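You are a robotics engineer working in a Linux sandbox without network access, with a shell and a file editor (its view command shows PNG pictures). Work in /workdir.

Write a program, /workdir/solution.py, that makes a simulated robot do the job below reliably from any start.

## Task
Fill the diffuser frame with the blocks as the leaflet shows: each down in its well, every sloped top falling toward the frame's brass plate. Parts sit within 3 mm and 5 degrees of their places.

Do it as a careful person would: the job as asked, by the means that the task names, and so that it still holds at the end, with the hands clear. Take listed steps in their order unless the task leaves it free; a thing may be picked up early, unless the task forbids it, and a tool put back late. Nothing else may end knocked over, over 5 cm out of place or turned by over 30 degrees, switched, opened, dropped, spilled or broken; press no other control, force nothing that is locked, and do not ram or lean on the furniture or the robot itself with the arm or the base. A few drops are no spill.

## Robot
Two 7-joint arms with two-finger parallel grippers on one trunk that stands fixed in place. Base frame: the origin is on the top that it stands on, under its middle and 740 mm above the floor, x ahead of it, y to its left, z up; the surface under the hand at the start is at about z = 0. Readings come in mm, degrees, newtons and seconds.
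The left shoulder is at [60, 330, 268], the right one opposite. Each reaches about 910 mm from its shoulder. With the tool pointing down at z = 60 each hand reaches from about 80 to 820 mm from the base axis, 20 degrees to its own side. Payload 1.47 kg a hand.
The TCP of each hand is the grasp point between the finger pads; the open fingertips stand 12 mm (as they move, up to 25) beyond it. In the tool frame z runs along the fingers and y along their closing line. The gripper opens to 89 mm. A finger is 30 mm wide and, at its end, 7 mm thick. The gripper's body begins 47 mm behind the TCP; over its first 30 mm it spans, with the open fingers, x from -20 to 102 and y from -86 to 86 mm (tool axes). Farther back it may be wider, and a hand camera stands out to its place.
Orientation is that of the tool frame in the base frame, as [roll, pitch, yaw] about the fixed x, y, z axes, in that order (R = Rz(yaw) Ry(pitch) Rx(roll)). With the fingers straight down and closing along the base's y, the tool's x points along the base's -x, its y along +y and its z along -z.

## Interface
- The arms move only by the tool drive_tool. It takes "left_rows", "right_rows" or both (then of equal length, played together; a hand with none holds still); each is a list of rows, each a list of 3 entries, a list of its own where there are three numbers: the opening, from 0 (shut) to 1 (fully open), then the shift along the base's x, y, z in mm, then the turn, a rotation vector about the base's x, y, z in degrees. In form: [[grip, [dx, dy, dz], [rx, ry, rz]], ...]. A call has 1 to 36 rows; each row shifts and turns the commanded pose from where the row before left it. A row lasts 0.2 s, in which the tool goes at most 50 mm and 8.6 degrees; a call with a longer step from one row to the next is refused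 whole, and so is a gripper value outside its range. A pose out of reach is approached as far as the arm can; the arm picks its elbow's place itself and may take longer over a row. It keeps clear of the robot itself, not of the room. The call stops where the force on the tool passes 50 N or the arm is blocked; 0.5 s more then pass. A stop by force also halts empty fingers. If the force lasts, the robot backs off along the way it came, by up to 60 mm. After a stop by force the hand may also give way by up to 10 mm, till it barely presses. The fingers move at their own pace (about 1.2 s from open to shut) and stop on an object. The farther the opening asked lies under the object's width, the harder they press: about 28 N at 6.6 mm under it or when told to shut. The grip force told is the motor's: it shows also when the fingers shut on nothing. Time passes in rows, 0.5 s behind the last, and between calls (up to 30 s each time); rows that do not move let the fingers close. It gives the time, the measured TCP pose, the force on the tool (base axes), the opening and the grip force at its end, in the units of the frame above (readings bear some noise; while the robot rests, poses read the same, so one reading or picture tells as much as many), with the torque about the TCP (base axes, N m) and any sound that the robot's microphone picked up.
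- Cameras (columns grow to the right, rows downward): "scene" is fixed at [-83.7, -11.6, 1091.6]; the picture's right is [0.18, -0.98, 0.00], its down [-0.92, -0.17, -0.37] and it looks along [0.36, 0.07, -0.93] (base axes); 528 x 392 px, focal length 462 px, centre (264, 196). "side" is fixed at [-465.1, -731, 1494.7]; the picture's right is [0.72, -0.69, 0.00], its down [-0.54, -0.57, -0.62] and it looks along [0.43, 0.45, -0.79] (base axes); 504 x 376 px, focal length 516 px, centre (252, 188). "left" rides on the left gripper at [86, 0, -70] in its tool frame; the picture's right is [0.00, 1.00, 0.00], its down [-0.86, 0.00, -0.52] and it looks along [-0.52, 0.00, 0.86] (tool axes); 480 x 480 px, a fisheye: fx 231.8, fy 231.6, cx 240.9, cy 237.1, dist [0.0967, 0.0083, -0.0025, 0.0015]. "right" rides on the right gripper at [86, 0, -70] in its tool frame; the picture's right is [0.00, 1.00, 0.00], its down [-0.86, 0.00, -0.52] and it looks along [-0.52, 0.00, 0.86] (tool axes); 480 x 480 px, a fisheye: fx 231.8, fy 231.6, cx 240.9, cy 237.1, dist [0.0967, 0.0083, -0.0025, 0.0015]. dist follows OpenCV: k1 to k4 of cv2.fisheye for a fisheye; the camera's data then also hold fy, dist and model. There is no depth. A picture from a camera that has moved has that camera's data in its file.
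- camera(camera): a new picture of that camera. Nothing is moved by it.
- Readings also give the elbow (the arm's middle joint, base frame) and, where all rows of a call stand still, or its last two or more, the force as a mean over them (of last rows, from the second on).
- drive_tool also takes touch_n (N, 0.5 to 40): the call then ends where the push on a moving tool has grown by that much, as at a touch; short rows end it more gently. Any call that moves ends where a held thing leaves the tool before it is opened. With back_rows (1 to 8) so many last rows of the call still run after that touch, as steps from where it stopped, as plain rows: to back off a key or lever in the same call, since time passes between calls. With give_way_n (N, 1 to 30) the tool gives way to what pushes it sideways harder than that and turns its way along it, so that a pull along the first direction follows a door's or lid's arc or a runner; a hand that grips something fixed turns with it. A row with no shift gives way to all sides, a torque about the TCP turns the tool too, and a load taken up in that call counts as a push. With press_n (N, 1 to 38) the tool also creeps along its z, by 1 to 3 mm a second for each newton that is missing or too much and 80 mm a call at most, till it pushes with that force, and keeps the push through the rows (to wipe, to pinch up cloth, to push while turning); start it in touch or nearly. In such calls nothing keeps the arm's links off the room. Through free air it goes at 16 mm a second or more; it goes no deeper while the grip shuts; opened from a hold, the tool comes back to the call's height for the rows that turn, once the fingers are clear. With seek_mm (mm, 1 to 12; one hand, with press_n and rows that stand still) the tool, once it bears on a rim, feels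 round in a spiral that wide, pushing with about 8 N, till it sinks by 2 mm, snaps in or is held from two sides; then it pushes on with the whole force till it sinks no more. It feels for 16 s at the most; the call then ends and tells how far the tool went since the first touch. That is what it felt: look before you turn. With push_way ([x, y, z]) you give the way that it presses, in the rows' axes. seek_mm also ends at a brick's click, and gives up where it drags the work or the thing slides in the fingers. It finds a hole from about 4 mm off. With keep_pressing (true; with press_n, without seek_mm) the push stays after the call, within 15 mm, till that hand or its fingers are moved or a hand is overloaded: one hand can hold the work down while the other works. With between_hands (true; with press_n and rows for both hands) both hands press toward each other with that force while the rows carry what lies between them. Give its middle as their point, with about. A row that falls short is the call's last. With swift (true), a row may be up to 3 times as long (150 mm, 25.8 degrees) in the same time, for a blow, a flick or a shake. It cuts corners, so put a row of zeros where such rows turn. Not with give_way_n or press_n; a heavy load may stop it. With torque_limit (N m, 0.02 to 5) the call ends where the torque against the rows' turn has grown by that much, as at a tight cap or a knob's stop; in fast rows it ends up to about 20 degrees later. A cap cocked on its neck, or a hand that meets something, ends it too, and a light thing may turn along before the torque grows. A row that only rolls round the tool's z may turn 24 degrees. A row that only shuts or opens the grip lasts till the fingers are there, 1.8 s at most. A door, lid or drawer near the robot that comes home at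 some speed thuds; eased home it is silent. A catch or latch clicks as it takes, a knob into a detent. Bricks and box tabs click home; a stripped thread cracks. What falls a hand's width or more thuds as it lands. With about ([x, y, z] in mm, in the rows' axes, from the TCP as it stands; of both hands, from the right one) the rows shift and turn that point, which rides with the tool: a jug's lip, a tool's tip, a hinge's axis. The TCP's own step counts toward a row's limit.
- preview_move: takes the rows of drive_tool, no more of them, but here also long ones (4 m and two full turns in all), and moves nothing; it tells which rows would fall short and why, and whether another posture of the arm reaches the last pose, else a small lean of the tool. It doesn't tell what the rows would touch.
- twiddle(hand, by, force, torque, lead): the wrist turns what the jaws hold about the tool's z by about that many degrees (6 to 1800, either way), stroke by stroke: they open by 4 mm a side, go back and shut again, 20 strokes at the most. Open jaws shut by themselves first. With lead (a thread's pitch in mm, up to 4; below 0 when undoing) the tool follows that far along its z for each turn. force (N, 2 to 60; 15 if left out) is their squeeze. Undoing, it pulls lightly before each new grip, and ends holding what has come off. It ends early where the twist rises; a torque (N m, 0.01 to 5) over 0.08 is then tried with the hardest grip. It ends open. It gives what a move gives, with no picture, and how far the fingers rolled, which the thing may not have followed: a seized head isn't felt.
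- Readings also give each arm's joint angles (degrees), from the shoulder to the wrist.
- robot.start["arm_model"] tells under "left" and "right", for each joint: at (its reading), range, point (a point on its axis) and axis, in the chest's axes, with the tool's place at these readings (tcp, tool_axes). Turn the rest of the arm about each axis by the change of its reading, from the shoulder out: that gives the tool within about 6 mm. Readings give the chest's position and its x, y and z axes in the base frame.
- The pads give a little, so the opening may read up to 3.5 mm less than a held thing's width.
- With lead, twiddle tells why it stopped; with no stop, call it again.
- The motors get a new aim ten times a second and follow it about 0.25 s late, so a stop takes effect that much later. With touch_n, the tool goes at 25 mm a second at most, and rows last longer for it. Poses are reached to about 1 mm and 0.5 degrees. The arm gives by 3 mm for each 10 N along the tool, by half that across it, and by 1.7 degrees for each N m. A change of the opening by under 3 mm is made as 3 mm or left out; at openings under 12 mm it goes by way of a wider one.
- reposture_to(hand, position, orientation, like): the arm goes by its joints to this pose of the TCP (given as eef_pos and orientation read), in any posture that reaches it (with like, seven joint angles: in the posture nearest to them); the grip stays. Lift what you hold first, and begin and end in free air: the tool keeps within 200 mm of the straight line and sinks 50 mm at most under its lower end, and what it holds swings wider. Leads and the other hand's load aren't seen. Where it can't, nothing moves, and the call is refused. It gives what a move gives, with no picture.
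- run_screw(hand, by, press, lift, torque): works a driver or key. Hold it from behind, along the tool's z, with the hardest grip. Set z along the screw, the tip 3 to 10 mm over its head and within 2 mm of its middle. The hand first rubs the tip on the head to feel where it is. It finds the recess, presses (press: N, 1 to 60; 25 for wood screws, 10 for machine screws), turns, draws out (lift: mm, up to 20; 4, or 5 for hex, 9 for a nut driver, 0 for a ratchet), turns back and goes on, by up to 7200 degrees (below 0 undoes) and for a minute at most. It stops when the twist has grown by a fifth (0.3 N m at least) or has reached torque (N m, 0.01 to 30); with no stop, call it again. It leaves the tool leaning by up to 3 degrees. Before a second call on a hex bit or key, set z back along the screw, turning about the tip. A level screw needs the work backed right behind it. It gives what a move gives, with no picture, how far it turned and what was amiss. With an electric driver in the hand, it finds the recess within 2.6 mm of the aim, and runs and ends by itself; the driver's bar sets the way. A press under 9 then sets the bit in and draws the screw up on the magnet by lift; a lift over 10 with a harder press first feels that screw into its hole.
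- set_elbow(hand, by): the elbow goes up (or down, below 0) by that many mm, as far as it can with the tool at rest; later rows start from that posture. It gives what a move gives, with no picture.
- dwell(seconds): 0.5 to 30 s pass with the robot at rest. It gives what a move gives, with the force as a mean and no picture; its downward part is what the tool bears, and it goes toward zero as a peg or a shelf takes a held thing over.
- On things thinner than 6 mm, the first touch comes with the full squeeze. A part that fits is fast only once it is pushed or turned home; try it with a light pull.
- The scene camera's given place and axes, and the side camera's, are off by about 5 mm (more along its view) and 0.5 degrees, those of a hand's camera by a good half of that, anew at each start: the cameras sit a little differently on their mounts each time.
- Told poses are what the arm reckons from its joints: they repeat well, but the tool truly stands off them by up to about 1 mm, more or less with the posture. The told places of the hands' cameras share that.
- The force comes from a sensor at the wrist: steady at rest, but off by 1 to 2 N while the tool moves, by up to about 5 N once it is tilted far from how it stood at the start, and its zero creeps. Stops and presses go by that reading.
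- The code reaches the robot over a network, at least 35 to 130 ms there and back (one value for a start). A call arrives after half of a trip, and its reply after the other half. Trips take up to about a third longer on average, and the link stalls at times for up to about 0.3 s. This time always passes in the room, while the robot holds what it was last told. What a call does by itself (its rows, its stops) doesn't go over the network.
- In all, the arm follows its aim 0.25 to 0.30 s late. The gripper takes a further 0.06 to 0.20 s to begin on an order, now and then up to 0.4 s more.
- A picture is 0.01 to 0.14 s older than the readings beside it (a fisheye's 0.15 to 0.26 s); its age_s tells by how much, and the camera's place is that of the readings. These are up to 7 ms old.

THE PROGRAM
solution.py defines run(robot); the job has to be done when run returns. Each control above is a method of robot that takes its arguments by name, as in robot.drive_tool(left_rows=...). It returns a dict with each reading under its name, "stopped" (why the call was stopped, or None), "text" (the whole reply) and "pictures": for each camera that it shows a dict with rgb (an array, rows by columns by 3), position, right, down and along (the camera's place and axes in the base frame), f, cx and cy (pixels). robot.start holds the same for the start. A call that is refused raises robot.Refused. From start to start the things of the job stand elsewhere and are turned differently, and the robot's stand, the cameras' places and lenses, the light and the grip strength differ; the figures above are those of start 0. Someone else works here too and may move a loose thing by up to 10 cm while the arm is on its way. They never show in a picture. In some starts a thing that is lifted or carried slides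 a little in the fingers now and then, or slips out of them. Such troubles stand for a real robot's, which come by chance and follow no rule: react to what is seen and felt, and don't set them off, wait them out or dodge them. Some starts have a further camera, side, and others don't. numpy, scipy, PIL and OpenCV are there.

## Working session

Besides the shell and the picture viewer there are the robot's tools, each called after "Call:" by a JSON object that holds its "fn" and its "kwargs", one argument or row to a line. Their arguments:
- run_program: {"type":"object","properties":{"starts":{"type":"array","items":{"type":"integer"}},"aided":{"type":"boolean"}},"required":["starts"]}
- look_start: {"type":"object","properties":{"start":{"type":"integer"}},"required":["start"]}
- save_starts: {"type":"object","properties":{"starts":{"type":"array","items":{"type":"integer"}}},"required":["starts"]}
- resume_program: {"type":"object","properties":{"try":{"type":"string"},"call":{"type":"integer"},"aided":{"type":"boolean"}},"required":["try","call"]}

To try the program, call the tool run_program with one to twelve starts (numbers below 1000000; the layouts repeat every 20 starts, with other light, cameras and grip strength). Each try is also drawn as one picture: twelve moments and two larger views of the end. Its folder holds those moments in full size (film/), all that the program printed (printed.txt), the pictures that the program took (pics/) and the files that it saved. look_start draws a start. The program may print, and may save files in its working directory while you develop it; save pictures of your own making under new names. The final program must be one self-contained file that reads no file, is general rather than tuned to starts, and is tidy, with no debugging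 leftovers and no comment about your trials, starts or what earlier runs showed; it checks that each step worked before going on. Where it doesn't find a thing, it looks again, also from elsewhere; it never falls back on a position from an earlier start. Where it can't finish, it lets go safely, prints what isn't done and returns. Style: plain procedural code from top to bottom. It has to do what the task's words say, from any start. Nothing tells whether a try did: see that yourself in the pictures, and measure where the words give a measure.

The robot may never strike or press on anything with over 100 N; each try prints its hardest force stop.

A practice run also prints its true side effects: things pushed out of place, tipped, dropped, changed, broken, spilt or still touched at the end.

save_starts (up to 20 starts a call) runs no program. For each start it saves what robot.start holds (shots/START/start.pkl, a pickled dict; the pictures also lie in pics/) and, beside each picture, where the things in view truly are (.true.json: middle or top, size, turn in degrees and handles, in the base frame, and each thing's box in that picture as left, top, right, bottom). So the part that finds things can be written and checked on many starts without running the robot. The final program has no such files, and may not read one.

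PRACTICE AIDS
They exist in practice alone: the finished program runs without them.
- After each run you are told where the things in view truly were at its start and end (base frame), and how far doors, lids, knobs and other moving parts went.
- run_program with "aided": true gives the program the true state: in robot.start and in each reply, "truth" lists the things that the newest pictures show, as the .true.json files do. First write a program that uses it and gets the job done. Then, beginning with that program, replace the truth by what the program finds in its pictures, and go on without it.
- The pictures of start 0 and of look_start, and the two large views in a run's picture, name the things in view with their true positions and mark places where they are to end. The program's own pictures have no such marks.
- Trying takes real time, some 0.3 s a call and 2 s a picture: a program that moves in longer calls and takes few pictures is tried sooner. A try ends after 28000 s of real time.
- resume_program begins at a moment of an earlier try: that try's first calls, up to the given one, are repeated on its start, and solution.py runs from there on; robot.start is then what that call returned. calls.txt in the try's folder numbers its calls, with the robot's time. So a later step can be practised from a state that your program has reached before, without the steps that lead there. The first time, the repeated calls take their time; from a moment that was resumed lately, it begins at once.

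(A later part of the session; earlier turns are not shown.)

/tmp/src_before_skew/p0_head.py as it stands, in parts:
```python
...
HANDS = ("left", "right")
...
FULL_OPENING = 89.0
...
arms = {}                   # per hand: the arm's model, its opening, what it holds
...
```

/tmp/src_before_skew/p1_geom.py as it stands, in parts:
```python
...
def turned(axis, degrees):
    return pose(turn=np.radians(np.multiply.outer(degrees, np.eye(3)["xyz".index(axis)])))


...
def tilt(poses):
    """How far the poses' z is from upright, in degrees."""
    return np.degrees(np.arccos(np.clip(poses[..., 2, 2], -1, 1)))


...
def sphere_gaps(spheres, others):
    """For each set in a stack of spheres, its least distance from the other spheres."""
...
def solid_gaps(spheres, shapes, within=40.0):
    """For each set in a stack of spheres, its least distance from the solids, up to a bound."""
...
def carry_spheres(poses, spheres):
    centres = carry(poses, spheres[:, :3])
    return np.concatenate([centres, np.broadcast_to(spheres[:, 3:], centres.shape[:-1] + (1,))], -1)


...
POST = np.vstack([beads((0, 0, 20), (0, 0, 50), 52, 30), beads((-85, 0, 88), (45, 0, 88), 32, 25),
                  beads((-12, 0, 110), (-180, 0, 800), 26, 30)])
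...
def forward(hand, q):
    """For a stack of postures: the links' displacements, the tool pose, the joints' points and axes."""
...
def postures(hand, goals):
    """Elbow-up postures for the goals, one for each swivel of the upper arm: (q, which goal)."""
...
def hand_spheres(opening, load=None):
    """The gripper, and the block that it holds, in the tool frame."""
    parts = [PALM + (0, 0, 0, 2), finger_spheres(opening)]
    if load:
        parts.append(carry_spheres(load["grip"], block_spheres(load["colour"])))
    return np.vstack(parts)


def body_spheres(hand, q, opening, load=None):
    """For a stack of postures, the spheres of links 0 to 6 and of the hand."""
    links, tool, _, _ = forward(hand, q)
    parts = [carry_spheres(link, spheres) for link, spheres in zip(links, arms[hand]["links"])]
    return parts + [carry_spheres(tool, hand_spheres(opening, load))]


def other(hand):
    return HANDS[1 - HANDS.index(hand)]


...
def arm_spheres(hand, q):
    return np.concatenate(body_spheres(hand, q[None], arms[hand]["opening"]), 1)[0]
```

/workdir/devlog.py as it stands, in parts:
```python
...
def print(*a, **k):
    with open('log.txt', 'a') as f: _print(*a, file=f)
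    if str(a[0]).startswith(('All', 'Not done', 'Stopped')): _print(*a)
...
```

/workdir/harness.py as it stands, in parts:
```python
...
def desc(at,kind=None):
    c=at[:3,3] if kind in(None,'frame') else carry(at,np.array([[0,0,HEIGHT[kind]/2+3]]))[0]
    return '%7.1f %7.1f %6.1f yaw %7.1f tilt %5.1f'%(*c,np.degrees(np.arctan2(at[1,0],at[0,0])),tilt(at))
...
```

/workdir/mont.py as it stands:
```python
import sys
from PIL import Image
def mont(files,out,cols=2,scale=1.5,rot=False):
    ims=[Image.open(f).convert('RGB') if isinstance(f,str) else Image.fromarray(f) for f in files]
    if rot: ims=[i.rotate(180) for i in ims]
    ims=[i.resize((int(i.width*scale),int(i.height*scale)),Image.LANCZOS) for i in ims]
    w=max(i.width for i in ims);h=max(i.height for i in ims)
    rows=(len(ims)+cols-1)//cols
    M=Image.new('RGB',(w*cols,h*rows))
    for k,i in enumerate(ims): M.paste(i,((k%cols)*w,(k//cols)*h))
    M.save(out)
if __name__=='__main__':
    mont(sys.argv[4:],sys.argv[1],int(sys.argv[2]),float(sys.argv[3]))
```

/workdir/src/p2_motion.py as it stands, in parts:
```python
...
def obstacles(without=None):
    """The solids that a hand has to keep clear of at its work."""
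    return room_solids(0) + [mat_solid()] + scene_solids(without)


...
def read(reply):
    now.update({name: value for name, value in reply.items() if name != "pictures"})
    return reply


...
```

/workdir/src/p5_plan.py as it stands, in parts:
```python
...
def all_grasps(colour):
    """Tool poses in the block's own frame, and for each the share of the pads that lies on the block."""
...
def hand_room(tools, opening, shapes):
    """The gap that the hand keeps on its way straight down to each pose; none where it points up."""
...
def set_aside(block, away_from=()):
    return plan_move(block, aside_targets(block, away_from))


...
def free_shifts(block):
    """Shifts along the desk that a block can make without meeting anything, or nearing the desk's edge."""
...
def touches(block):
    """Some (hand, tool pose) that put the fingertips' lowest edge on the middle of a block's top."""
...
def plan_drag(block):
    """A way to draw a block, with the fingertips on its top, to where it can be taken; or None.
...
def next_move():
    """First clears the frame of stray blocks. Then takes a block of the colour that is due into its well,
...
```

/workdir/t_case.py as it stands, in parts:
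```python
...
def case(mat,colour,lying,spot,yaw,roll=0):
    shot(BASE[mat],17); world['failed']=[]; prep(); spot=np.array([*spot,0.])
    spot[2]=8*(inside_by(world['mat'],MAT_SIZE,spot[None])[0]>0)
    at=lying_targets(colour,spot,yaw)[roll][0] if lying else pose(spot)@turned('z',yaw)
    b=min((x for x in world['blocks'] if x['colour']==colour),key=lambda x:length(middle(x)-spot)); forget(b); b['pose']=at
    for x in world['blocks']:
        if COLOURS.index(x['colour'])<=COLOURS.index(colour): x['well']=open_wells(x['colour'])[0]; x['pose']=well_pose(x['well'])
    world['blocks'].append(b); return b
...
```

Call:
{"fn": "run_program", "kwargs": {
  "starts": [1000,1021,1042,1063,1084,1105,1126,1147,1168,1189]
}}

```text
start 1000: the program ran to its end; ended at 1659 s after 933 calls; force stops 0; side effects: none; picture: runs/027_start1000/film.png
truly, at the start (base frame, mm): diffuser block middle [274.0, -93.0, 31.0], turned -94.0 degrees; diffuser block middle [369.0, 382.0, 44.0], turned 89.0 degrees; diffuser block middle [369.0, -178.0, 56.0], turned 6.0 degrees; diffuser block middle [369.0, 297.0, 31.0], turned -175.0 degrees; diffuser block middle [369.0, -263.0, 44.0], turned -90.0 degrees; diffuser block middle [464.0, -93.0, 44.0], turned 2.0 degrees; diffuser block middle [245.0, -308.0, 69.0], turned 31.0 degrees; diffuser block middle [274.0, 382.0, 31.0], turned -93.0 degrees; diffuser block middle [464.0, 382.0, 69.0], turned -6.0 degrees; diffuser block middle [464.0, -178.0, 56.0], turned -177.0 degrees; diffuser block middle [369.0, 467.0, 56.0], turned -94.0 degrees; diffuser block middle [274.0, 297.0, 31.0], turned -174.0 degrees; diffuser block middle [137.0, -149.0, 20.0], turned 174.0 degrees; diffuser block middle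 [249.0, 577.0, 20.0], turned 6.0 degrees; diffuser block middle [369.0, -93.0, 31.0], turned -180.0 degrees; diffuser frame middle [378.0, 102.0, 22.0], turned -90.0 degrees
truly, at the end (base frame, mm): diffuser block middle [334.0, 57.0, 43.0], turned -90.0 degrees; diffuser block middle [379.0, 193.0, 56.0], turned -90.0 degrees; diffuser block middle [380.0, 12.0, 68.0], turned -90.0 degrees; diffuser block middle [334.0, 193.0, 43.0], turned -90.0 degrees; diffuser block middle [334.0, 12.0, 56.0], turned -90.0 degrees; diffuser block middle [424.0, 57.0, 56.0], turned -90.0 degrees; diffuser block middle [380.0, 57.0, 81.0], turned -90.0 degrees; diffuser block middle [380.0, 102.0, 43.0], turned -90.0 degrees; diffuser block middle [380.0, 147.0, 81.0], turned -90.0 degrees; diffuser block middle [334.0, 103.0, 68.0], turned -90.0 degrees; diffuser block middle [424.0, 193.0, 68.0], turned -90.0 degrees; diffuser block middle [425.0, 148.0, 43.0], turned -90.0 degrees; diffuser block middle [425.0, 102.0, 81.0], turned -90.0 degrees; diffuser block middle [334.0, 147.0, 56.0], turned -90.0 degrees; diffuser block middle [425.0, 12.0, 43.0], turned -90.0 degrees; diffuser frame middle [379.0, 102.0, 22.0], turned -90.0 degrees
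Looking again: the right hand stopped on its way up: stopped in row 6 (right hand): the held thing left the tool; the commanded pose is now the measured one
Looking again: the yellow block or one near it is not where it was
Looking again: the left arm stopped on its way: stopped (left hand): the held thing left the tool; the commanded pose is now the measured one
Looking again: the left arm stopped on its way: stopped (left hand): the held thing left the tool; the commanded pose is now the measured one
Looking again: the right arm stopped on its way: stopped (right hand): the held thing left the tool; the commanded pose is now the measured one
Looking again: the right hand stopped on its way up: stopped in row 6 (right hand): the held thing left the tool; the commanded pose is now the measured one
Looking again: the right hand stopped on its way up: stopped in row 6 (right hand): the held thing left the tool; the commanded pose is now the measured one
All blocks are in their wells.

start 1021: the program ran to its end; ended at 987 s after 545 calls; force stops 0; side effects: none; picture: runs/027_start1021/film.png
truly, at the start (base frame, mm): diffuser block middle [224.0, -93.0, 31.0], turned -94.0 degrees; diffuser block middle [319.0, 382.0, 44.0], turned 89.0 degrees; diffuser block middle [319.0, -178.0, 56.0], turned 6.0 degrees; diffuser block middle [319.0, 297.0, 31.0], turned -175.0 degrees; diffuser block middle [319.0, -263.0, 44.0], turned -90.0 degrees; diffuser block middle [402.0, -73.0, 44.0], turned -51.0 degrees; diffuser block middle [76.0, -95.0, 61.0], turned 61.0 degrees; diffuser block middle [224.0, 382.0, 31.0], turned -93.0 degrees; diffuser block middle [414.0, 382.0, 69.0], turned -6.0 degrees; diffuser block middle [414.0,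 -178.0, 56.0], turned -177.0 degrees; diffuser block middle [319.0, 467.0, 56.0], turned -94.0 degrees; diffuser block middle [224.0, 297.0, 31.0], turned -174.0 degrees; diffuser block middle [88.0, -196.0, 61.0], turned -163.0 degrees; diffuser block middle [121.0, 446.0, 20.0], turned 37.0 degrees; diffuser block middle [319.0, -93.0, 31.0], turned -180.0 degrees; diffuser leaflet middle [586.0, 113.0, 133.0], turned -90.0 degrees
truly, at the end (base frame, mm): diffuser block middle [284.0, 57.0, 43.0], turned -90.0 degrees; diffuser block middle [328.0, 193.0, 56.0], turned -90.0 degrees; diffuser block middle [329.0, 12.0, 68.0], turned -90.0 degrees; diffuser block middle [284.0, 192.0, 43.0], turned -90.0 degrees; diffuser block middle [284.0, 11.0, 56.0], turned -90.0 degrees; diffuser block middle [375.0, 57.0, 56.0], turned -90.0 degrees; diffuser block middle [330.0, 57.0, 81.0], turned -90.0 degrees; diffuser block middle [328.0, 102.0, 43.0], turned -90.0 degrees; diffuser block middle [329.0, 147.0, 81.0], turned -90.0 degrees; diffuser block middle [284.0, 102.0, 68.0], turned -90.0 degrees; diffuser block middle [374.0, 192.0, 68.0], turned -90.0 degrees; diffuser block middle [374.0, 147.0, 43.0], turned -90.0 degrees; diffuser block middle [374.0, 103.0, 81.0], turned -90.0 degrees; diffuser block middle [284.0, 147.0, 56.0], turned -90.0 degrees; diffuser block middle [374.0, 12.0, 43.0], turned -90.0 degrees; diffuser frame middle [328.0, 102.0, 22.0], turned -90.0 degrees
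All blocks are in their wells.

start 1042: the program ran to its end; ended at 959 s after 512 calls; force stops 0; side effects: none; picture: runs/027_start1042/film.png
truly, at the start (base frame, mm): diffuser block middle [274.0, -143.0, 31.0], turned -94.0 degrees; diffuser block middle [369.0, 332.0, 44.0], turned 89.0 degrees; diffuser block middle [369.0, -228.0, 56.0], turned 6.0 degrees; diffuser block middle [369.0, 247.0, 31.0], turned -175.0 degrees; diffuser block middle [369.0, -313.0, 44.0], turned -90.0 degrees; diffuser block middle [446.0, -124.0, 44.0], turned 146.0 degrees; diffuser block middle [110.0, -154.0, 20.0], turned -88.0 degrees; diffuser block middle [274.0, 332.0, 31.0], turned -93.0 degrees; diffuser block middle [464.0, 332.0, 69.0], turned -6.0 degrees; diffuser block middle [464.0, -228.0, 56.0], turned -177.0 degrees; diffuser block middle [369.0, 417.0, 56.0], turned -94.0 degrees; diffuser block middle [274.0, 247.0, 31.0], turned -174.0 degrees; diffuser block middle [253.0, -217.0, 69.0], turned 47.0 degrees; diffuser block middle [232.0, 423.0, 44.0], turned -109.0 degrees; diffuser block middle [369.0, -143.0, 31.0], turned -180.0 degrees; diffuser frame middle [378.0, 52.0, 22.0], turned -90.0 degrees
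truly, at the end (base frame, mm): diffuser block middle [334.0, 7.0, 43.0], turned -90.0 degrees; diffuser block middle [379.0, 142.0, 56.0], turned -90.0 degrees; diffuser block middle [379.0, -38.0, 68.0], turned -90.0 degrees; diffuser block middle [333.0, 142.0, 43.0], turned -90.0 degrees; diffuser block middle [334.0, -38.0, 56.0], turned -90.0 degrees; diffuser block middle [425.0, 8.0, 56.0], turned -90.0 degrees; diffuser block middle [425.0, 53.0, 81.0], turned -90.0 degrees; diffuser block middle [379.0, 52.0, 43.0], turned -90.0 degrees; diffuser block middle [379.0, 98.0, 81.0], turned -90.0 degrees; diffuser block middle [334.0, 53.0, 68.0], turned -90.0 degrees; diffuser block middle [425.0, 143.0, 68.0], turned -90.0 degrees; diffuser block middle [424.0, 97.0, 43.0], turned -90.0 degrees; diffuser block middle [380.0, 8.0, 81.0], turned -90.0 degrees; diffuser block middle [334.0, 98.0, 56.0], turned -90.0 degrees; diffuser block middle [425.0, -38.0, 43.0], turned -90.0 degrees
All blocks are in their wells.

start 1063: the program ran to its end; ended at 1241 s after 665 calls; force stops 0; side effects: none; picture: runs/027_start1063/film.png
truly, at the start (base frame, mm): diffuser block middle [274.0, -93.0, 31.0], turned -94.0 degrees; diffuser block middle [369.0, 382.0, 44.0], turned 89.0 degrees; diffuser block middle [369.0, -178.0, 56.0], turned 6.0 degrees; diffuser block middle [369.0, 297.0, 31.0], turned -175.0 degrees; diffuser block middle [172.0, -40.0, 20.0], turned -69.0 degrees; diffuser block middle [462.0, -72.0, 44.0], turned -172.0 degrees; diffuser block middle [238.0, -296.0, 69.0], turned -69.0 degrees; diffuser block middle [274.0, 382.0, 31.0], turned -93.0 degrees; diffuser block middle [464.0, 382.0, 69.0],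 turned -6.0 degrees; diffuser block middle [464.0, -178.0, 56.0], turned -177.0 degrees; diffuser block middle [369.0, 467.0, 56.0], turned -94.0 degrees; diffuser block middle [274.0, 297.0, 31.0], turned -174.0 degrees; diffuser block middle [136.0, -225.0, 20.0], turned 105.0 degrees; diffuser block middle [229.0, 479.0, 44.0], turned 84.0 degrees; diffuser block middle [369.0, -93.0, 31.0], turned -180.0 degrees; diffuser frame middle [378.0, 102.0, 22.0], turned -90.0 degrees
truly, at the end (base frame, mm): diffuser block middle [334.0, 57.0, 43.0], turned -90.0 degrees; diffuser block middle [379.0, 192.0, 56.0], turned -90.0 degrees; diffuser block middle [379.0, 12.0, 68.0], turned -90.0 degrees; diffuser block middle [333.0, 193.0, 43.0], turned -90.0 degrees; diffuser block middle [334.0, 12.0, 56.0], turned -90.0 degrees; diffuser block middle [424.0, 57.0, 56.0], turned -90.0 degrees; diffuser block middle [424.0, 103.0, 81.0], turned -90.0 degrees; diffuser block middle [378.0, 103.0, 43.0], turned -90.0 degrees; diffuser block middle [379.0, 147.0, 81.0], turned -90.0 degrees; diffuser block middle [334.0, 103.0, 68.0], turned -90.0 degrees; diffuser block middle [424.0, 193.0, 68.0], turned -90.0 degrees; diffuser block middle [425.0, 148.0, 43.0], turned -90.0 degrees; diffuser block middle [379.0, 57.0, 81.0], turned -90.0 degrees; diffuser block middle [334.0, 147.0, 56.0], turned -90.0 degrees; diffuser block middle [425.0, 12.0, 43.0], turned -90.0 degrees; diffuser frame middle [379.0, 102.0, 22.0], turned -90.0 degrees
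Looking again: the white block or one near it is not where it was
Looking again: the left hand stopped on its way up: stopped in row 10 (left hand): the held thing left the tool; the commanded pose is now the measured one
All blocks are in their wells.

start 1084: the program ran to its end; ended at 863 s after 488 calls; force stops 0; side effects: none; picture: runs/027_start1084/film.png
truly, at the start (base frame, mm): diffuser block middle [224.0, -93.0, 31.0], turned -94.0 degrees; diffuser block middle [319.0, 382.0, 44.0], turned 89.0 degrees; diffuser block middle [319.0, -178.0, 56.0], turned 6.0 degrees; diffuser block middle [319.0, 297.0, 31.0], turned -175.0 degrees; diffuser block middle [319.0, -263.0, 44.0], turned -90.0 degrees; diffuser block middle [414.0, -93.0, 44.0], turned 2.0 degrees; diffuser block middle [167.0, -197.0, 69.0], turned -48.0 degrees; diffuser block middle [224.0, 382.0, 31.0], turned -93.0 degrees; diffuser block middle [414.0, 382.0, 69.0], turned -6.0 degrees; diffuser block middle [414.0, -178.0, 56.0], turned -177.0 degrees; diffuser block middle [319.0, 467.0, 56.0], turned -94.0 degrees; diffuser block middle [224.0, 297.0, 31.0], turned -174.0 degrees; diffuser block middle [224.0, -263.0, 69.0], turned 173.0 degrees; diffuser block middle [182.0, 474.0, 44.0], turned -77.0 degrees; diffuser block middle [319.0, -93.0, 31.0], turned -180.0 degrees; diffuser leaflet middle [574.0, 102.0, 133.0], turned -90.0 degrees
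truly, at the end (base frame, mm): diffuser block middle [283.0, 57.0, 43.0], turned -90.0 degrees; diffuser block middle [329.0, 193.0, 56.0], turned -90.0 degrees; diffuser block middle [330.0, 11.0, 68.0], turned -90.0 degrees; diffuser block middle [283.0, 193.0, 43.0], turned -90.0 degrees; diffuser block middle [284.0, 12.0, 56.0], turned -90.0 degrees; diffuser block middle [374.0, 57.0, 56.0], turned -90.0 degrees; diffuser block middle [375.0, 102.0, 81.0], turned -90.0 degrees; diffuser block middle [328.0, 103.0, 43.0], turned -90.0 degrees; diffuser block middle [330.0, 147.0, 81.0], turned -90.0 degrees; diffuser block middle [284.0, 102.0, 68.0], turned -90.0 degrees; diffuser block middle [374.0, 193.0, 68.0], turned -90.0 degrees; diffuser block middle [374.0, 148.0, 43.0], turned -90.0 degrees; diffuser block middle [329.0, 57.0, 81.0], turned -90.0 degrees; diffuser block middle [284.0, 148.0, 56.0], turned -90.0 degrees; diffuser block middle [375.0, 12.0, 43.0], turned -90.0 degrees; diffuser frame middle [329.0, 102.0, 22.0], turned -90.0 degrees
All blocks are in their wells.

start 1105: the program ran to its end; ended at 1186 s after 620 calls; force stops 0; side effects: none; picture: runs/027_start1105/film.png
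truly, at the start (base frame, mm): diffuser block middle [224.0, -93.0, 31.0], turned -94.0 degrees; diffuser block middle [319.0, 382.0, 44.0], turned 89.0 degrees; diffuser block middle [319.0, -178.0, 56.0], turned 6.0 degrees; diffuser block middle [319.0, 297.0, 31.0], turned -175.0 degrees; diffuser block middle [319.0, -263.0, 44.0], turned -90.0 degrees; diffuser block middle [414.0, -93.0, 44.0], turned 2.0 degrees; diffuser block middle [77.0, -204.0, 61.0], turned -112.0 degrees; diffuser block middle [224.0, 382.0, 31.0], turned -93.0 degrees; diffuser block middle [414.0, 382.0, 69.0], turned -6.0 degrees; diffuser block middle [414.0, -178.0, 56.0], turned -177.0 degrees; diffuser block middle [154.0, 584.0, 20.0], turned -153.0 degrees; diffuser block middle [224.0, 297.0, 31.0], turned -174.0 degrees; diffuser block middle [85.0, -155.0, 20.0], turned 147.0 degrees; diffuser block middle [124.0, 438.0, 20.0], turned -64.0 degrees; diffuser block middle [319.0, -93.0, 31.0], turned -180.0 degrees; diffuser frame middle [328.0, 102.0, 22.0], turned -90.0 degrees
truly, at the end (base frame, mm): diffuser block middle [284.0, 58.0, 43.0], turned -90.0 degrees; diffuser block middle [328.0, 192.0, 56.0], turned -90.0 degrees; diffuser block middle [330.0, 12.0, 68.0], turned -90.0 degrees; diffuser block middle [284.0, 192.0, 43.0], turned -90.0 degrees; diffuser block middle [284.0, 12.0, 56.0], turned -90.0 degrees; diffuser block middle [374.0, 57.0, 56.0], turned -90.0 degrees; diffuser block middle [329.0, 58.0, 81.0], turned -90.0 degrees; diffuser block middle [328.0, 102.0, 43.0], turned -90.0 degrees; diffuser block middle [329.0, 148.0, 81.0], turned -90.0 degrees; diffuser block middle [284.0, 103.0, 68.0], turned -90.0 degrees; diffuser block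 middle [374.0, 193.0, 68.0], turned -90.0 degrees; diffuser block middle [374.0, 148.0, 43.0], turned -90.0 degrees; diffuser block middle [374.0, 103.0, 81.0], turned -89.0 degrees; diffuser block middle [284.0, 147.0, 56.0], turned -90.0 degrees; diffuser block middle [374.0, 12.0, 43.0], turned -90.0 degrees; diffuser frame middle [328.0, 102.0, 22.0], turned -90.0 degrees
All blocks are in their wells.

start 1126: the program ran to its end; ended at 989 s after 543 calls; force stops 0; side effects: none; picture: runs/027_start1126/film.png
truly, at the start (base frame, mm): diffuser block middle [274.0, -243.0, 31.0], turned -94.0 degrees; diffuser block middle [369.0, 232.0, 44.0], turned 89.0 degrees; diffuser block middle [369.0, -328.0, 56.0], turned 6.0 degrees; diffuser block middle [369.0, 147.0, 31.0], turned -175.0 degrees; diffuser block middle [369.0, -413.0, 44.0], turned -90.0 degrees; diffuser block middle [464.0, -243.0, 44.0], turned 2.0 degrees; diffuser block middle [162.0, -460.0, 61.0], turned -16.0 degrees; diffuser block middle [274.0, 232.0, 31.0], turned -93.0 degrees; diffuser block middle [464.0, 232.0, 69.0], turned -6.0 degrees; diffuser block middle [464.0, -328.0, 56.0], turned -177.0 degrees; diffuser block middle [369.0, 317.0, 56.0], turned -94.0 degrees; diffuser block middle [274.0, 147.0, 31.0], turned -174.0 degrees; diffuser block middle [148.0, -248.0, 20.0], turned 51.0 degrees; diffuser block middle [264.0, 395.0, 39.0], turned 71.0 degrees; diffuser block middle [369.0, -243.0, 31.0], turned -180.0 degrees; diffuser leaflet middle [624.0, -48.0, 133.0], turned -90.0 degrees
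truly, at the end (base frame, mm): diffuser block middle [334.0, -93.0, 43.0], turned -90.0 degrees; diffuser block middle [378.0, 43.0, 56.0], turned -90.0 degrees; diffuser block middle [379.0, -138.0, 68.0], turned -90.0 degrees; diffuser block middle [333.0, 42.0, 43.0], turned -90.0 degrees; diffuser block middle [335.0, -138.0, 56.0], turned -90.0 degrees; diffuser block middle [425.0, -93.0, 56.0], turned -90.0 degrees; diffuser block middle [380.0, -93.0, 81.0], turned -90.0 degrees; diffuser block middle [379.0, -47.0, 43.0], turned -90.0 degrees; diffuser block middle [380.0, -2.0, 81.0], turned -90.0 degrees; diffuser block middle [334.0, -47.0, 68.0], turned -90.0 degrees; diffuser block middle [424.0, 43.0, 68.0], turned -90.0 degrees; diffuser block middle [424.0, -2.0, 43.0], turned -90.0 degrees; diffuser block middle [425.0, -48.0, 81.0], turned -90.0 degrees; diffuser block middle [334.0, -3.0, 56.0], turned -90.0 degrees; diffuser block middle [425.0, -138.0, 43.0], turned -90.0 degrees
All blocks are in their wells.

start 1147: the program ran to its end; ended at 885 s after 490 calls; force stops 0; side effects: none; picture: runs/027_start1147/film.png
truly, at the start (base frame, mm): diffuser block middle [224.0, -93.0, 31.0], turned -94.0 degrees; diffuser block middle [168.0, 339.0, 44.0], turned -10.0 degrees; diffuser block middle [319.0, -178.0, 56.0], turned 6.0 degrees; diffuser block middle [319.0, 297.0, 31.0], turned -175.0 degrees; diffuser block middle [319.0, -263.0, 44.0], turned -90.0 degrees; diffuser block middle [414.0, -93.0, 44.0], turned 2.0 degrees; diffuser block middle [181.0, -161.0, 69.0], turned 125.0 degrees; diffuser block middle [224.0, 382.0, 31.0], turned -93.0 degrees; diffuser block middle [414.0, 382.0,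 69.0], turned -6.0 degrees; diffuser block middle [414.0, -178.0, 56.0], turned -177.0 degrees; diffuser block middle [319.0, 467.0, 56.0], turned -94.0 degrees; diffuser block middle [224.0, 297.0, 31.0], turned -174.0 degrees; diffuser block middle [222.0, -349.0, 61.0], turned 165.0 degrees; diffuser block middle [185.0, 518.0, 44.0], turned 65.0 degrees; diffuser block middle [319.0, -93.0, 31.0], turned -180.0 degrees; diffuser leaflet middle [574.0, 102.0, 133.0], turned -90.0 degrees
truly, at the end (base frame, mm): diffuser block middle [283.0, 57.0, 43.0], turned -90.0 degrees; diffuser block middle [284.0, 147.0, 56.0], turned -90.0 degrees; diffuser block middle [329.0, 12.0, 68.0], turned -90.0 degrees; diffuser block middle [283.0, 192.0, 43.0], turned -90.0 degrees; diffuser block middle [284.0, 12.0, 56.0], turned -90.0 degrees; diffuser block middle [374.0, 57.0, 56.0], turned -90.0 degrees; diffuser block middle [329.0, 57.0, 81.0], turned -90.0 degrees; diffuser block middle [329.0, 102.0, 43.0], turned -90.0 degrees; diffuser block middle [329.0, 147.0, 81.0], turned -90.0 degrees; diffuser block middle [284.0, 103.0, 68.0], turned -90.0 degrees; diffuser block middle [374.0, 193.0, 68.0], turned -90.0 degrees; diffuser block middle [374.0, 147.0, 43.0], turned -90.0 degrees; diffuser block middle [374.0, 102.0, 81.0], turned -90.0 degrees; diffuser block middle [329.0, 192.0, 56.0], turned -90.0 degrees; diffuser block middle [375.0, 12.0, 43.0], turned -90.0 degrees; diffuser frame middle [328.0, 102.0, 22.0], turned -90.0 degrees
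All blocks are in their wells.

start 1168: the program ran to its end; ended at 1505 s after 767 calls; force stops 0; side effects: none; picture: runs/027_start1168/film.png
truly, at the start (base frame, mm): diffuser block middle [274.0, -243.0, 31.0], turned -94.0 degrees; diffuser block middle [369.0, 232.0, 44.0], turned 89.0 degrees; diffuser block middle [369.0, -328.0, 56.0], turned 6.0 degrees; diffuser block middle [369.0, 147.0, 31.0], turned -175.0 degrees; diffuser block middle [369.0, -413.0, 44.0], turned -90.0 degrees; diffuser block middle [441.0, -230.0, 44.0], turned -131.0 degrees; diffuser block middle [234.0, -388.0, 69.0], turned -95.0 degrees; diffuser block middle [274.0, 232.0, 31.0], turned -93.0 degrees; diffuser block middle [464.0, 232.0, 69.0], turned -6.0 degrees; diffuser block middle [464.0, -328.0, 56.0], turned -177.0 degrees; diffuser block middle [222.0, 317.0, 56.0], turned 120.0 degrees; diffuser block middle [274.0, 147.0, 31.0], turned -174.0 degrees; diffuser block middle [144.0, -452.0, 61.0], turned -112.0 degrees; diffuser block middle [267.0, 424.0, 20.0], turned 176.0 degrees; diffuser block middle [369.0, -243.0, 31.0], turned -180.0 degrees; diffuser leaflet middle [624.0, -48.0, 133.0], turned -90.0 degrees
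truly, at the end (base frame, mm): diffuser block middle [333.0, -93.0, 43.0], turned -90.0 degrees; diffuser block middle [379.0, 43.0, 56.0], turned -91.0 degrees; diffuser block middle [378.0, -138.0, 68.0], turned -90.0 degrees; diffuser block middle [334.0, 43.0, 43.0], turned -90.0 degrees; diffuser block middle [334.0, -138.0, 56.0], turned -90.0 degrees; diffuser block middle [424.0, -94.0, 56.0], turned -90.0 degrees; diffuser block middle [234.0, -388.0, 69.0], turned -95.0 degrees; diffuser block middle [379.0, -47.0, 43.0], turned -90.0 degrees; diffuser block middle [464.0, 232.0, 69.0], turned -6.0 degrees; diffuser block middle [333.0, -48.0, 68.0], turned -90.0 degrees; diffuser block middle [149.0, 271.0, 20.0], turned 123.0 degrees; diffuser block middle [425.0, -2.0, 43.0], turned -90.0 degrees; diffuser block middle [144.0, -452.0, 61.0], turned -112.0 degrees; diffuser block middle [334.0, -2.0, 56.0], turned -90.0 degrees; diffuser block middle [424.0, -138.0, 43.0], turned -90.0 degrees; diffuser frame middle [378.0, -48.0, 22.0], turned -90.0 degrees
Looking again: the left arm stopped on its way: stopped (left hand): the held thing left the tool; the commanded pose is now the measured one
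Looking again: the left hand stopped on its way up: stopped in row 7 (left hand): the held thing left the tool; the commanded pose is now the measured one
Looking again: no red block could be taken where it was
Looking again: no red block could be taken where it was
Looking again: no red block could be taken where it was
Looking again: no red block could be taken where it was
Looking again: no red block could be taken where it was
Looking again: no red block could be taken where it was
Looking again: no red block could be taken where it was
Stopped: no red block could be taken where it was
Not done: these blocks are not in their wells: 1 red, 3 blue.

start 1189: the program ran to its end; ended at 1129 s after 567 calls; force stops 0; side effects: none; picture: runs/027_start1189/film.png
truly, at the start (base frame, mm): diffuser block middle [224.0, -93.0, 31.0], turned -94.0 degrees; diffuser block middle [319.0, 382.0, 44.0], turned 89.0 degrees; diffuser block middle [319.0, -178.0, 56.0], turned 6.0 degrees; diffuser block middle [319.0, 297.0, 31.0], turned -175.0 degrees; diffuser block middle [122.0, -2.0, 20.0], turned -118.0 degrees; diffuser block middle [431.0, -70.0, 44.0], turned -70.0 degrees; diffuser block middle [74.0, -207.0, 20.0], turned 6.0 degrees; diffuser block middle [224.0, 382.0, 31.0], turned -93.0 degrees; diffuser block middle [414.0, 382.0, 69.0], turned -6.0 degrees; diffuser block middle [414.0, -178.0, 56.0], turned -177.0 degrees; diffuser block middle [319.0, 467.0, 56.0], turned -94.0 degrees; diffuser block middle [224.0, 297.0, 31.0], turned -174.0 degrees; diffuser block middle [283.0, -351.0, 61.0], turned 167.0 degrees; diffuser block middle [168.0, 515.0, 44.0], turned 92.0 degrees; diffuser block middle [319.0, -93.0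, 31.0], turned -180.0 degrees; diffuser leaflet middle [574.0, 102.0, 133.0], turned -90.0 degrees
truly, at the end (base frame, mm): diffuser block middle [285.0, 57.0, 43.0], turned -90.0 degrees; diffuser block middle [329.0, 193.0, 56.0], turned -90.0 degrees; diffuser block middle [329.0, 12.0, 68.0], turned -90.0 degrees; diffuser block middle [284.0, 192.0, 43.0], turned -90.0 degrees; diffuser block middle [285.0, 11.0, 56.0], turned -90.0 degrees; diffuser block middle [375.0, 57.0, 56.0], turned -90.0 degrees; diffuser block middle [375.0, 102.0, 81.0], turned -90.0 degrees; diffuser block middle [329.0, 102.0, 43.0], turned -89.0 degrees; diffuser block middle [329.0, 147.0, 81.0], turned -90.0 degrees; diffuser block middle [284.0, 102.0, 68.0], turned -90.0 degrees; diffuser block middle [374.0, 192.0, 68.0], turned -90.0 degrees; diffuser block middle [374.0, 148.0, 43.0], turned -90.0 degrees; diffuser block middle [329.0, 56.0, 81.0], turned -90.0 degrees; diffuser block middle [284.0, 147.0, 56.0], turned -90.0 degrees; diffuser block middle [375.0, 12.0, 43.0], turned -90.0 degrees; diffuser frame middle [329.0, 102.0, 22.0], turned -90.0 degrees
All blocks are in their wells.
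```

```bash
cd /workdir && cp solution.py solution_v027.py && ls runs/027_start1168 runs/027_start1168/film | head -40; ls runs/027_start1168/pics | wc -l; cat t_case.py | head -80
```

```text
runs/027_start1168:
calls.txt
film
film.png
pics
printed.txt
solution.py

runs/027_start1168/film:
00_0s.png
01_40s.png
02_108s.png
03_159s.png
04_223s.png
05_316s.png
06_441s.png
07_625s.png
08_866s.png
09_1063s.png
10_1309s.png
11_1505s.png
388
exec(open('t_plan.py').read().split("if __name__")[0])
BASE={(370,103):'018_start60',(319,104):'019_start41',(369,53):'019_start42',(370,-48):'019_start66',(319,53):'018_start72'}
def case(mat,colour,lying,spot,yaw,roll=0):
    shot(BASE[mat],17); world['failed']=[]; prep(); spot=np.array([*spot,0.])
    spot[2]=8*(inside_by(world['mat'],MAT_SIZE,spot[None])[0]>0)
    at=lying_targets(colour,spot,yaw)[roll][0] if lying else pose(spot)@turned('z',yaw)
    b=min((x for x in world['blocks'] if x['colour']==colour),key=lambda x:length(middle(x)-spot)); forget(b); b['pose']=at
    for x in world['blocks']:
        if COLOURS.index(x['colour'])<=COLOURS.index(colour): x['well']=open_wells(x['colour'])[0]; x['pose']=well_pose(x['well'])
    world['blocks'].append(b); return b
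CASES=[((370,-48),'red',0,(127,423),165),((369,53),'yellow',1,(171,533),159),((319,104),'yellow',1,(173,348),280),((370,103),'yellow',1,(195,564),7),
((370,-48),'yellow',1,(157,425),280),((369,53),'red',1,(285,529),353),((370,-48),'yellow',1,(109,427),340),((319,53),'blue',1,(281,534),8)]
```

View /workdir/runs/027_start1168/film.png

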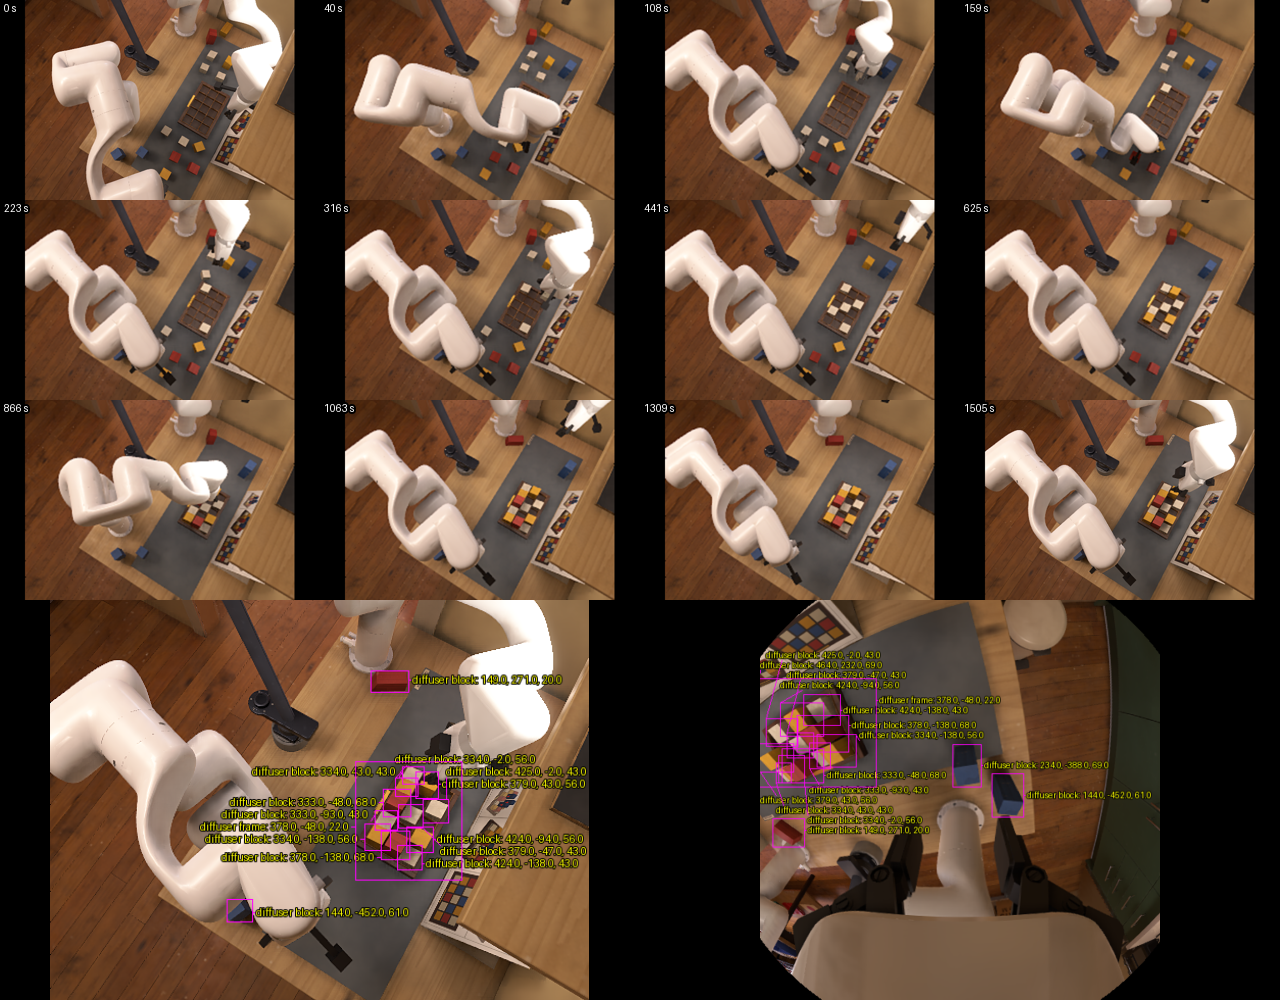

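```bash
cd /workdir && cat t_plan.py | head -60; cat harness.py; tail -30 runs/027_start1168/calls.txt | cut -c1-200; grep -n "left the tool" runs/027_start1168/calls.txt | cut -c1-200
```

```text
exec(open('harness.py').read())
PLAN={(float(c-2),float(1-r)):{'r':'red','w':'white','b':'blue','y':'yellow'}[k] for r,row in enumerate(['rwbyw','ybwbr','wyrwy']) for c,k in enumerate(row)}
def prep():
    for h in HANDS:
        q,w=postures(h,around_foot(h,[-15,0,10],230,340)); sp=clearance(h,q,89,travel_bounds(None)); arms[h]['rest']=q[np.argmin(np.where(sp>3,3*w+np.abs(q[:,2]),99))]
def sim(verb=False,limit=40):
    blocks=world['blocks']
    for n in range(limit):
        colour=next_colour()
        if not colour: return n
        t=time.time(); m=next_move()
        if not m: print('  STUCK',colour,[desc(b['pose'],colour) for b in blocks if b['colour']==colour and not b['well']]); return None
        b=m['block']; G=np.linalg.inv(m['load']['grip']); P=b['pose']@G; X=turned('x',180)
        tip=(G@pose((0,0,24)))[2,3]
        if not m['well'] or tilt(P@X)>20 or m['cost']>-1.5 or verb: print('  %-6s %-5s'%(b['colour'],m['hand']),'%4.0f %4.0f t%2.0f'%(*middle(b)[:2],tilt(b['pose'])),'lean %3.0f>%3.0f'%(tilt(P@X),tilt(m['target']@G@X)),'d %2.0f o %d c %.1f'%(HEIGHT[b['colour']]-tip,m['opening'],m['cost']),tuple(map(int,m['well'])) if m['well'] else '%4.0f %4.0f t%2.0f'%(*m['target'][:2,3],tilt(m['target'])),'%.0fs'%(time.time()-t))
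        b.update(pose=m['target'],well=m['well'],hemmed=False)
    print('  LOOP')
if __name__=='__main__':
  for s in sys.argv[1:]:
    if '_' in s:
        r,_,k=s.partition(':'); shot(r,int(k or 17)); world['failed']=[]
    else:
        s=int(s); setup(s); mounts.clear(); f=f'/tmp/blocks{s}.pkl'
        import os
        if not os.path.exists(f):
            V=load_views(glob.glob(f'runs/00[56]_start{s}/shots.pkl')[0]); calibrate(V); find_blocks(V); pickle.dump(world['blocks'],open(f,'wb'))
        world.update(plan=PLAN,failed=[],blocks=pickle.load(open(f,'rb')),leaflet=behind_mat()@pose((-30,5,0))); prep()
    print(s); print('  moves',sim())
import types, glob, sys, time
sys.path.insert(0,'/workdir')
import dev
for _f in sorted(glob.glob('/workdir/src/p*.py')): exec(compile(open(_f).read(),_f,'exec'))
np.set_printoptions(precision=1,suppress=True,linewidth=170)
FR={0:(378,102),1:(328,102),2:(378,52),3:(378,102),4:(328,102),5:(328,102),6:(378,-48),7:(328,102),8:(378,-48),9:(328,102),10:(328,102),11:(378,-48),12:(328,52),13:(328,102),14:(328,102),15:(328,102),16:(328,102),17:(378,102),18:(328,102),19:(378,52)}
def setup(s):
    robot=types.SimpleNamespace(start=dev.start(s)); now.clear(); world.clear(); read(robot.start)
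    for h in HANDS: set_up_arm(robot,h)
    fx,fy=FR[s%20]
    world['mat']=pose((fx-9,fy,8)); world['frame']=pose((fx,fy,8))@turned('z',-90); world['blocks']=[]
    return robot
import pickle
from mont import mont
COL={46:'white',71:'yellow',96:'red',121:'blue'}
def tblocks(T):
    out=[]
    for t in T:
        if 'block' not in t['name']: continue
        c=COL[int(t['size'][2])]; h=t['size'][2]
        R=turned('z',t['yaw'])
        if t['tilt']>45: R=R@turned('y',90)
        out.append({'colour':c,'pose':pose(t['centre'])@R@pose((0,0,-h/2)),'tilt':t['tilt'],'t':t})
    return out
def load_views(f,cams=HANDS):
    V=[]
    for sh in pickle.load(open(f,'rb')):
        if sh['cam'] not in cams: continue
        now.update(sh['now'])
        for h in HANDS: arms[h]['opening']=now[h+'_gripper_width']
        v=make_view(sh['cam'],sh['pic']); v.update(tag=sh['tag'],rgb=sh['pic']['rgb'],truth=sh['truth'],now=dict(sh['now'])); V.append(v)
    return V
def draw(v,bodies,scale=2,mask=True,shapes=()):
    im=cv2.resize(v['rgb'] if 'rgb' in v else np.uint8(v['image']),None,fx=scale,fy=scale,interpolation=cv2.INTER_CUBIC)
    if mask:
        m=cv2.resize(np.uint8(v['depth']<4000),None,fx=scale,fy=scale,interpolation=cv2.INTER_NEAREST)
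        cv2.drawContours(im,cv2.findContours(m,cv2.RETR_LIST,cv2.CHAIN_APPROX_NONE)[0],-1,(255,0,255),1)
    for kind,at in bodies:
        e=find_edges(v,kind,at,shapes)
        if e:
            ag=agreement(e[2],e[3],np.zeros(len(e[0])),0.9).max(1)
            for p,a in zip(project(v,e[0]),ag):
                cv2.circle(im,tuple(int(round(x*16)) for x in (p+0.5)*scale-0.5),14,(0,255,0) if a>0.4 else (255,255,0) if a>0.15 else (255,0,0),-1,cv2.LINE_AA,4)
    return im
def desc(at,kind=None):
    c=at[:3,3] if kind in(None,'frame') else carry(at,np.array([[0,0,HEIGHT[kind]/2+3]]))[0]
    return '%7.1f %7.1f %6.1f yaw %7.1f tilt %5.1f'%(*c,np.degrees(np.arctan2(at[1,0],at[0,0])),tilt(at))
def showmounts():
    for h,m in mounts.items(): print('  mount',h,m[:3,3].round(2).tolist(),np.degrees(Rotation.from_matrix(m[:3,:3]).as_rotvec()).round(2).tolist())

import copy
_cache={}
def shots(run):
    if run not in _cache:
        _cache[run]=pickle.load(open(sorted(glob.glob(f'runs/{run}*/shots.pkl'))[0],'rb'))
    return _cache[run]
def shot(run,k):
    S=shots(run); sh=S[k]
    if not arms or arms.get('_run')!=run and False: pass
    if _cache.get('cur')!=run:
        s=int(sorted(glob.glob(f'runs/{run}*'))[0].split('start')[1]); 
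        robot=types.SimpleNamespace(start=dev.start(s%20)); now.clear(); read(robot.start)
        for h in HANDS: set_up_arm(robot,h)
        _cache['cur']=run
    now.update(sh['now']); world.clear(); world.update(copy.deepcopy(sh['world'])); mounts.clear(); mounts.update(sh['mounts'])
    for h in HANDS: arms[h].update(copy.deepcopy(sh['arms'][h]))
    pic=dict(sh['pic']); pic['rgb']=cv2.imdecode(pic['rgb'],1)
    v=make_view(sh['cam'],pic); v.update(rgb=pic['rgb'],truth=sh['truth'],k=k)
    return v
def crop(im,v,p,scale,r=70):
    c=project(v,np.array(p,float)[None])[0]*scale; x,y=int(c[0]),int(c[1]); R=int(r*scale)
    im=cv2.copyMakeBorder(im,R,R,R,R,cv2.BORDER_CONSTANT); return im[y:y+2*R,x:x+2*R]
def evim(v,kind,scale):
    e=np.uint8((v['evidence'][kind]+1)*127); return cv2.resize(np.dstack([e]*3),None,fx=scale,fy=scale,interpolation=cv2.INTER_NEAREST)
def tours(run):
    import re
    return [list(range(int(m[2])-int(m[1])+1,int(m[2])+1)) for m in re.finditer(r'tour (\d+) views up to #(\d+)',open(glob.glob(f'runs/{run}/log.txt')[0]).read())]
738 1470.4 s dwell
739 1470.5 s camera
740 1472.5 s reposture_to
741 1473.7 s dwell
742 1473.8 s camera
743 1476.1 s reposture_to
744 1477.2 s dwell
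745 1477.3 s camera
746 1481.4 s reposture_to
747 1482.6 s dwell
748 1482.7 s camera
749 1484.7 s reposture_to
750 1486.5 s reposture_to
751 1487.7 s dwell
752 1487.8 s camera
753 1489.4 s reposture_to
754 1490.5 s dwell
755 1490.6 s camera
756 1492.3 s reposture_to
757 1493.4 s dwell
758 1493.6 s camera
759 1495.0 s reposture_to
760 1496.2 s dwell
761 1496.3 s camera
762 1498.1 s reposture_to
763 1499.2 s dwell
764 1499.3 s camera
765 1503.6 s reposture_to
766 1504.7 s dwell
767 1504.8 s camera
```

View /workdir/runs/027_start1168/film/11_1505s.png

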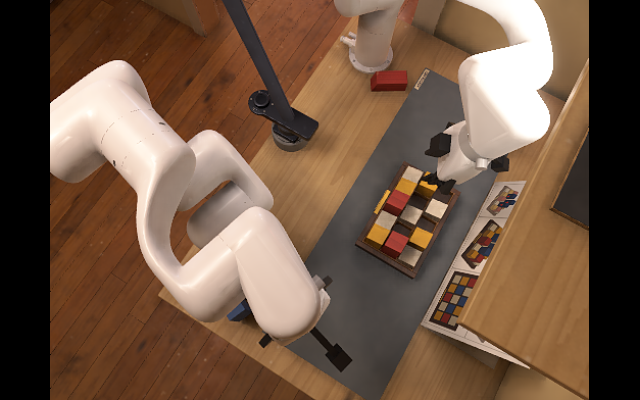

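```bash
cd /workdir && export OMP_NUM_THREADS=1 OPENBLAS_NUM_THREADS=1 && cat > t_dbg.py <<'E'
exec(open('t_case.py').read())
for yaw,roll in ((33,0),(213,0),(33,1),(213,1)):
    b=case((370,-48),'red',1,(149,271),yaw,roll)
    t=time.time()
    print(yaw,roll,desc(b['pose'],'red'),[np.degrees(arms[h]['rest']).round() for h in HANDS])
    m=next_move(); print(' move',m and (m['hand'],m['cost']),time.time()-t)
    o=touches(b); print(' touches',len(o),[h for h,_ in o]); print(' shifts',len(list(free_shifts(b))))
    d=plan_drag(b); print(' drag',d and (d['hand'],d['shift']),time.time()-t)
E
python t_dbg.py
```

```text
Still running in the background as job /tmp/bash_jobs.1000/b244da665630 (pid 10014).
```

```bash
cat /tmp/bash_jobs.1000/b244da665630/stdout /tmp/bash_jobs.1000/b244da665630/stderr; ps aux | grep t_dbg | head -3
```

```text
agent    10049  0.0  0.0   4320  2616 ?        S    11:05   0:00 grep t_dbg
```

```bash
kill -- -$(cat /tmp/bash_jobs.1000/b244da665630/pid); cd /workdir && export OMP_NUM_THREADS=1 OPENBLAS_NUM_THREADS=1 && cat > t_dbg.py <<'E'
exec(open('t_case.py').read())
b=case((370,-48),'red',1,(149,271),33,0)
print(desc(b['pose'],'red'),[np.degrees(arms[h]['rest']).round() for h in HANDS], arms['left']['foot'])
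grasps,share=all_grasps('red'); picks=b['pose']@grasps; shapes=obstacles(without=b)
room=hand_room(picks,50,shapes); ok=room>2; print(len(picks),ok.sum())
def terms(hand,q,opening,shapes,load=None):
    oth=arm_spheres(other(hand), arms[other(hand)]["rest"]) + (0, 0, 0, 35)
    parts = body_spheres(hand, q, opening, load)
    open_hand = carry_spheres(forward(hand, q)[1], hand_spheres(FULL_OPENING))
    trunk, moving = np.concatenate(parts[:3], 1), np.concatenate(parts[1:], 1)
    return np.array([solid_gaps(np.concatenate(parts[2:5], 1), shapes) - 22,
            solid_gaps(np.concatenate(parts[5:7], 1), shapes) - 14,
            solid_gaps(parts[7], shapes) - 1,
            sphere_gaps(moving, POST) - 16,sphere_gaps(moving, oth) - 16,
            sphere_gaps(np.concatenate(parts[5:], 1), trunk) - 15,
            sphere_gaps(open_hand, trunk) - 28,
            sphere_gaps(parts[7], np.concatenate(parts[3:6], 1)) - 10]).T
for h in HANDS:
    P=picks[ok]; q,w=postures(h,P); print(h,len(q))
    if not len(q): continue
    T=np.vstack([terms(h,q[i:i+50],50,shapes) for i in range(0,len(q),50)]); m=T.min(1)
    for i in np.argsort(-m)[:8]: print('  ',T[i].round(),'lean',tilt(P[w[i]]@turned('x',180)).round(),P[w[i]][:3,3].round(),P[w[i]][:3,2].round(2).tolist(),np.degrees(q[i]).round())
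t=time.time(); o=touches(b); print(' touches',len(o),[h for h,_ in o],time.time()-t); print(' shifts',len(list(free_shifts(b))))
t=time.time(); print(set_aside(b),time.time()-t)
E
timeout 500 python -u t_dbg.py
```

```text
  146.5   269.4   20.0 yaw    33.0 tilt  90.0 [array([-15., -49.,   0., 137.,  -0.,  92.,   0.]), array([-15., -49.,   0., 137.,  -0.,  92.,   0.])] [ 60.1 329.9   0. ]
2228 306
left 161
   [ 18.  11.   8. 180. 339.  24.   9.  53.] lean 60.0 [192. 299.  33.] [-0.73, -0.47, -0.5] [ 46.  29. -55. 149.  34.  83. 166.]
   [  9.  26.  14. 184. 353.  19.   5.  52.] lean 30.0 [184. 294.  42.] [-0.42, -0.27, -0.87] [ -5. -23.   0. 175.  17.  56.  16.]
   [ 18.  26.  14. 117. 299.   8.   5.  53.] lean 30.0 [184. 294.  42.] [-0.42, -0.27, -0.87] [-51. -34.  55. 172.  43.  69.  -5.]
   [ 18.  26.  14. 184. 344.  19.   5.  53.] lean 30.0 [184. 294.  42.] [-0.42, -0.27, -0.87] [-26. -24.  25. 174.  28.  60.   7.]
   [  9.  26.  14. 184. 353.  19.   5.  52.] lean 30.0 [184. 294.  42.] [-0.42, -0.27, -0.87] [  -5.  -23.    0.  175.   17.   56. -164.]
   [ 18.  16.   4. 179. 338.  18.   2.  52.] lean 60.0 [186. 295.  29.] [-0.73, -0.47, -0.5] [ 47.  30. -55. 150.  36.  83. 165.]
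   [ 18.  26.   8. 126. 308.   5.  -2.  54.] lean 30.0 [181. 292.  35.] [-0.42, -0.27, -0.87] [-50. -32.  55. 173.  43.  66.  -5.]
   [ 18.  26.   8. 186. 346.  13.  -2.  53.] lean 30.0 [181. 292.  35.] [-0.42, -0.27, -0.87] [-25. -23.  25. 175.  28.  57.   7.]
right 1285
   [ 18.  26.  10. 159. -25. 236. 397.  49.] lean 15.0 [177. 289.  37.] [-0.22, -0.14, -0.97] [  46.   68.   55.   65.  -39.   78. -119.]
   [ 18.  26.  10. 158. -25. 236. 404.  48.] lean 15.0 [177. 289.  37.] [-0.22, -0.14, -0.97] [ 46.  68.  55.  65. -39.  78.  61.]
   [ 18.  26.  10. 149. -26. 232. 406.  49.] lean 15.0 [177. 289.  37.] [-0.22, -0.14, -0.97] [  61.   57.   25.   67.  -11.   71. -131.]
   [ 18.  26.  10. 148. -26. 232. 416.  49.] lean 15.0 [177. 289.  37.] [-0.22, -0.14, -0.97] [ 61.  57.  25.  67. -11.  71.  49.]
   [ 18.  26.  10. 100. -27. 229. 400.  50.] lean 15.0 [177. 289.  37.] [-0.22, -0.14, -0.97] [  76.   54.    0.   67.   11.   71. -142.]
   [ 18.  26.  10. 100. -27. 229. 417.  50.] lean 15.0 [177. 289.  37.] [-0.22, -0.14, -0.97] [76. 54.  0. 67. 11. 71. 38.]
   [ 18.  26.   5.  99. -27. 229. 402.  50.] lean 15.0 [176. 289.  32.] [-0.22, -0.14, -0.97] [  76.   54.    0.   67.   11.   70. -142.]
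   [ 18.  26.   5.  99. -27. 229. 417.  50.] lean 15.0 [176. 289.  32.] [-0.22, -0.14, -0.97] [76. 54.  0. 67. 11. 70. 38.]
 touches 6 ['left', 'left', 'left', 'left', 'left', 'left'] 0.33891868591308594
 shifts 19
None 2.2079977989196777bash: kill: (-10014) - No such process
```

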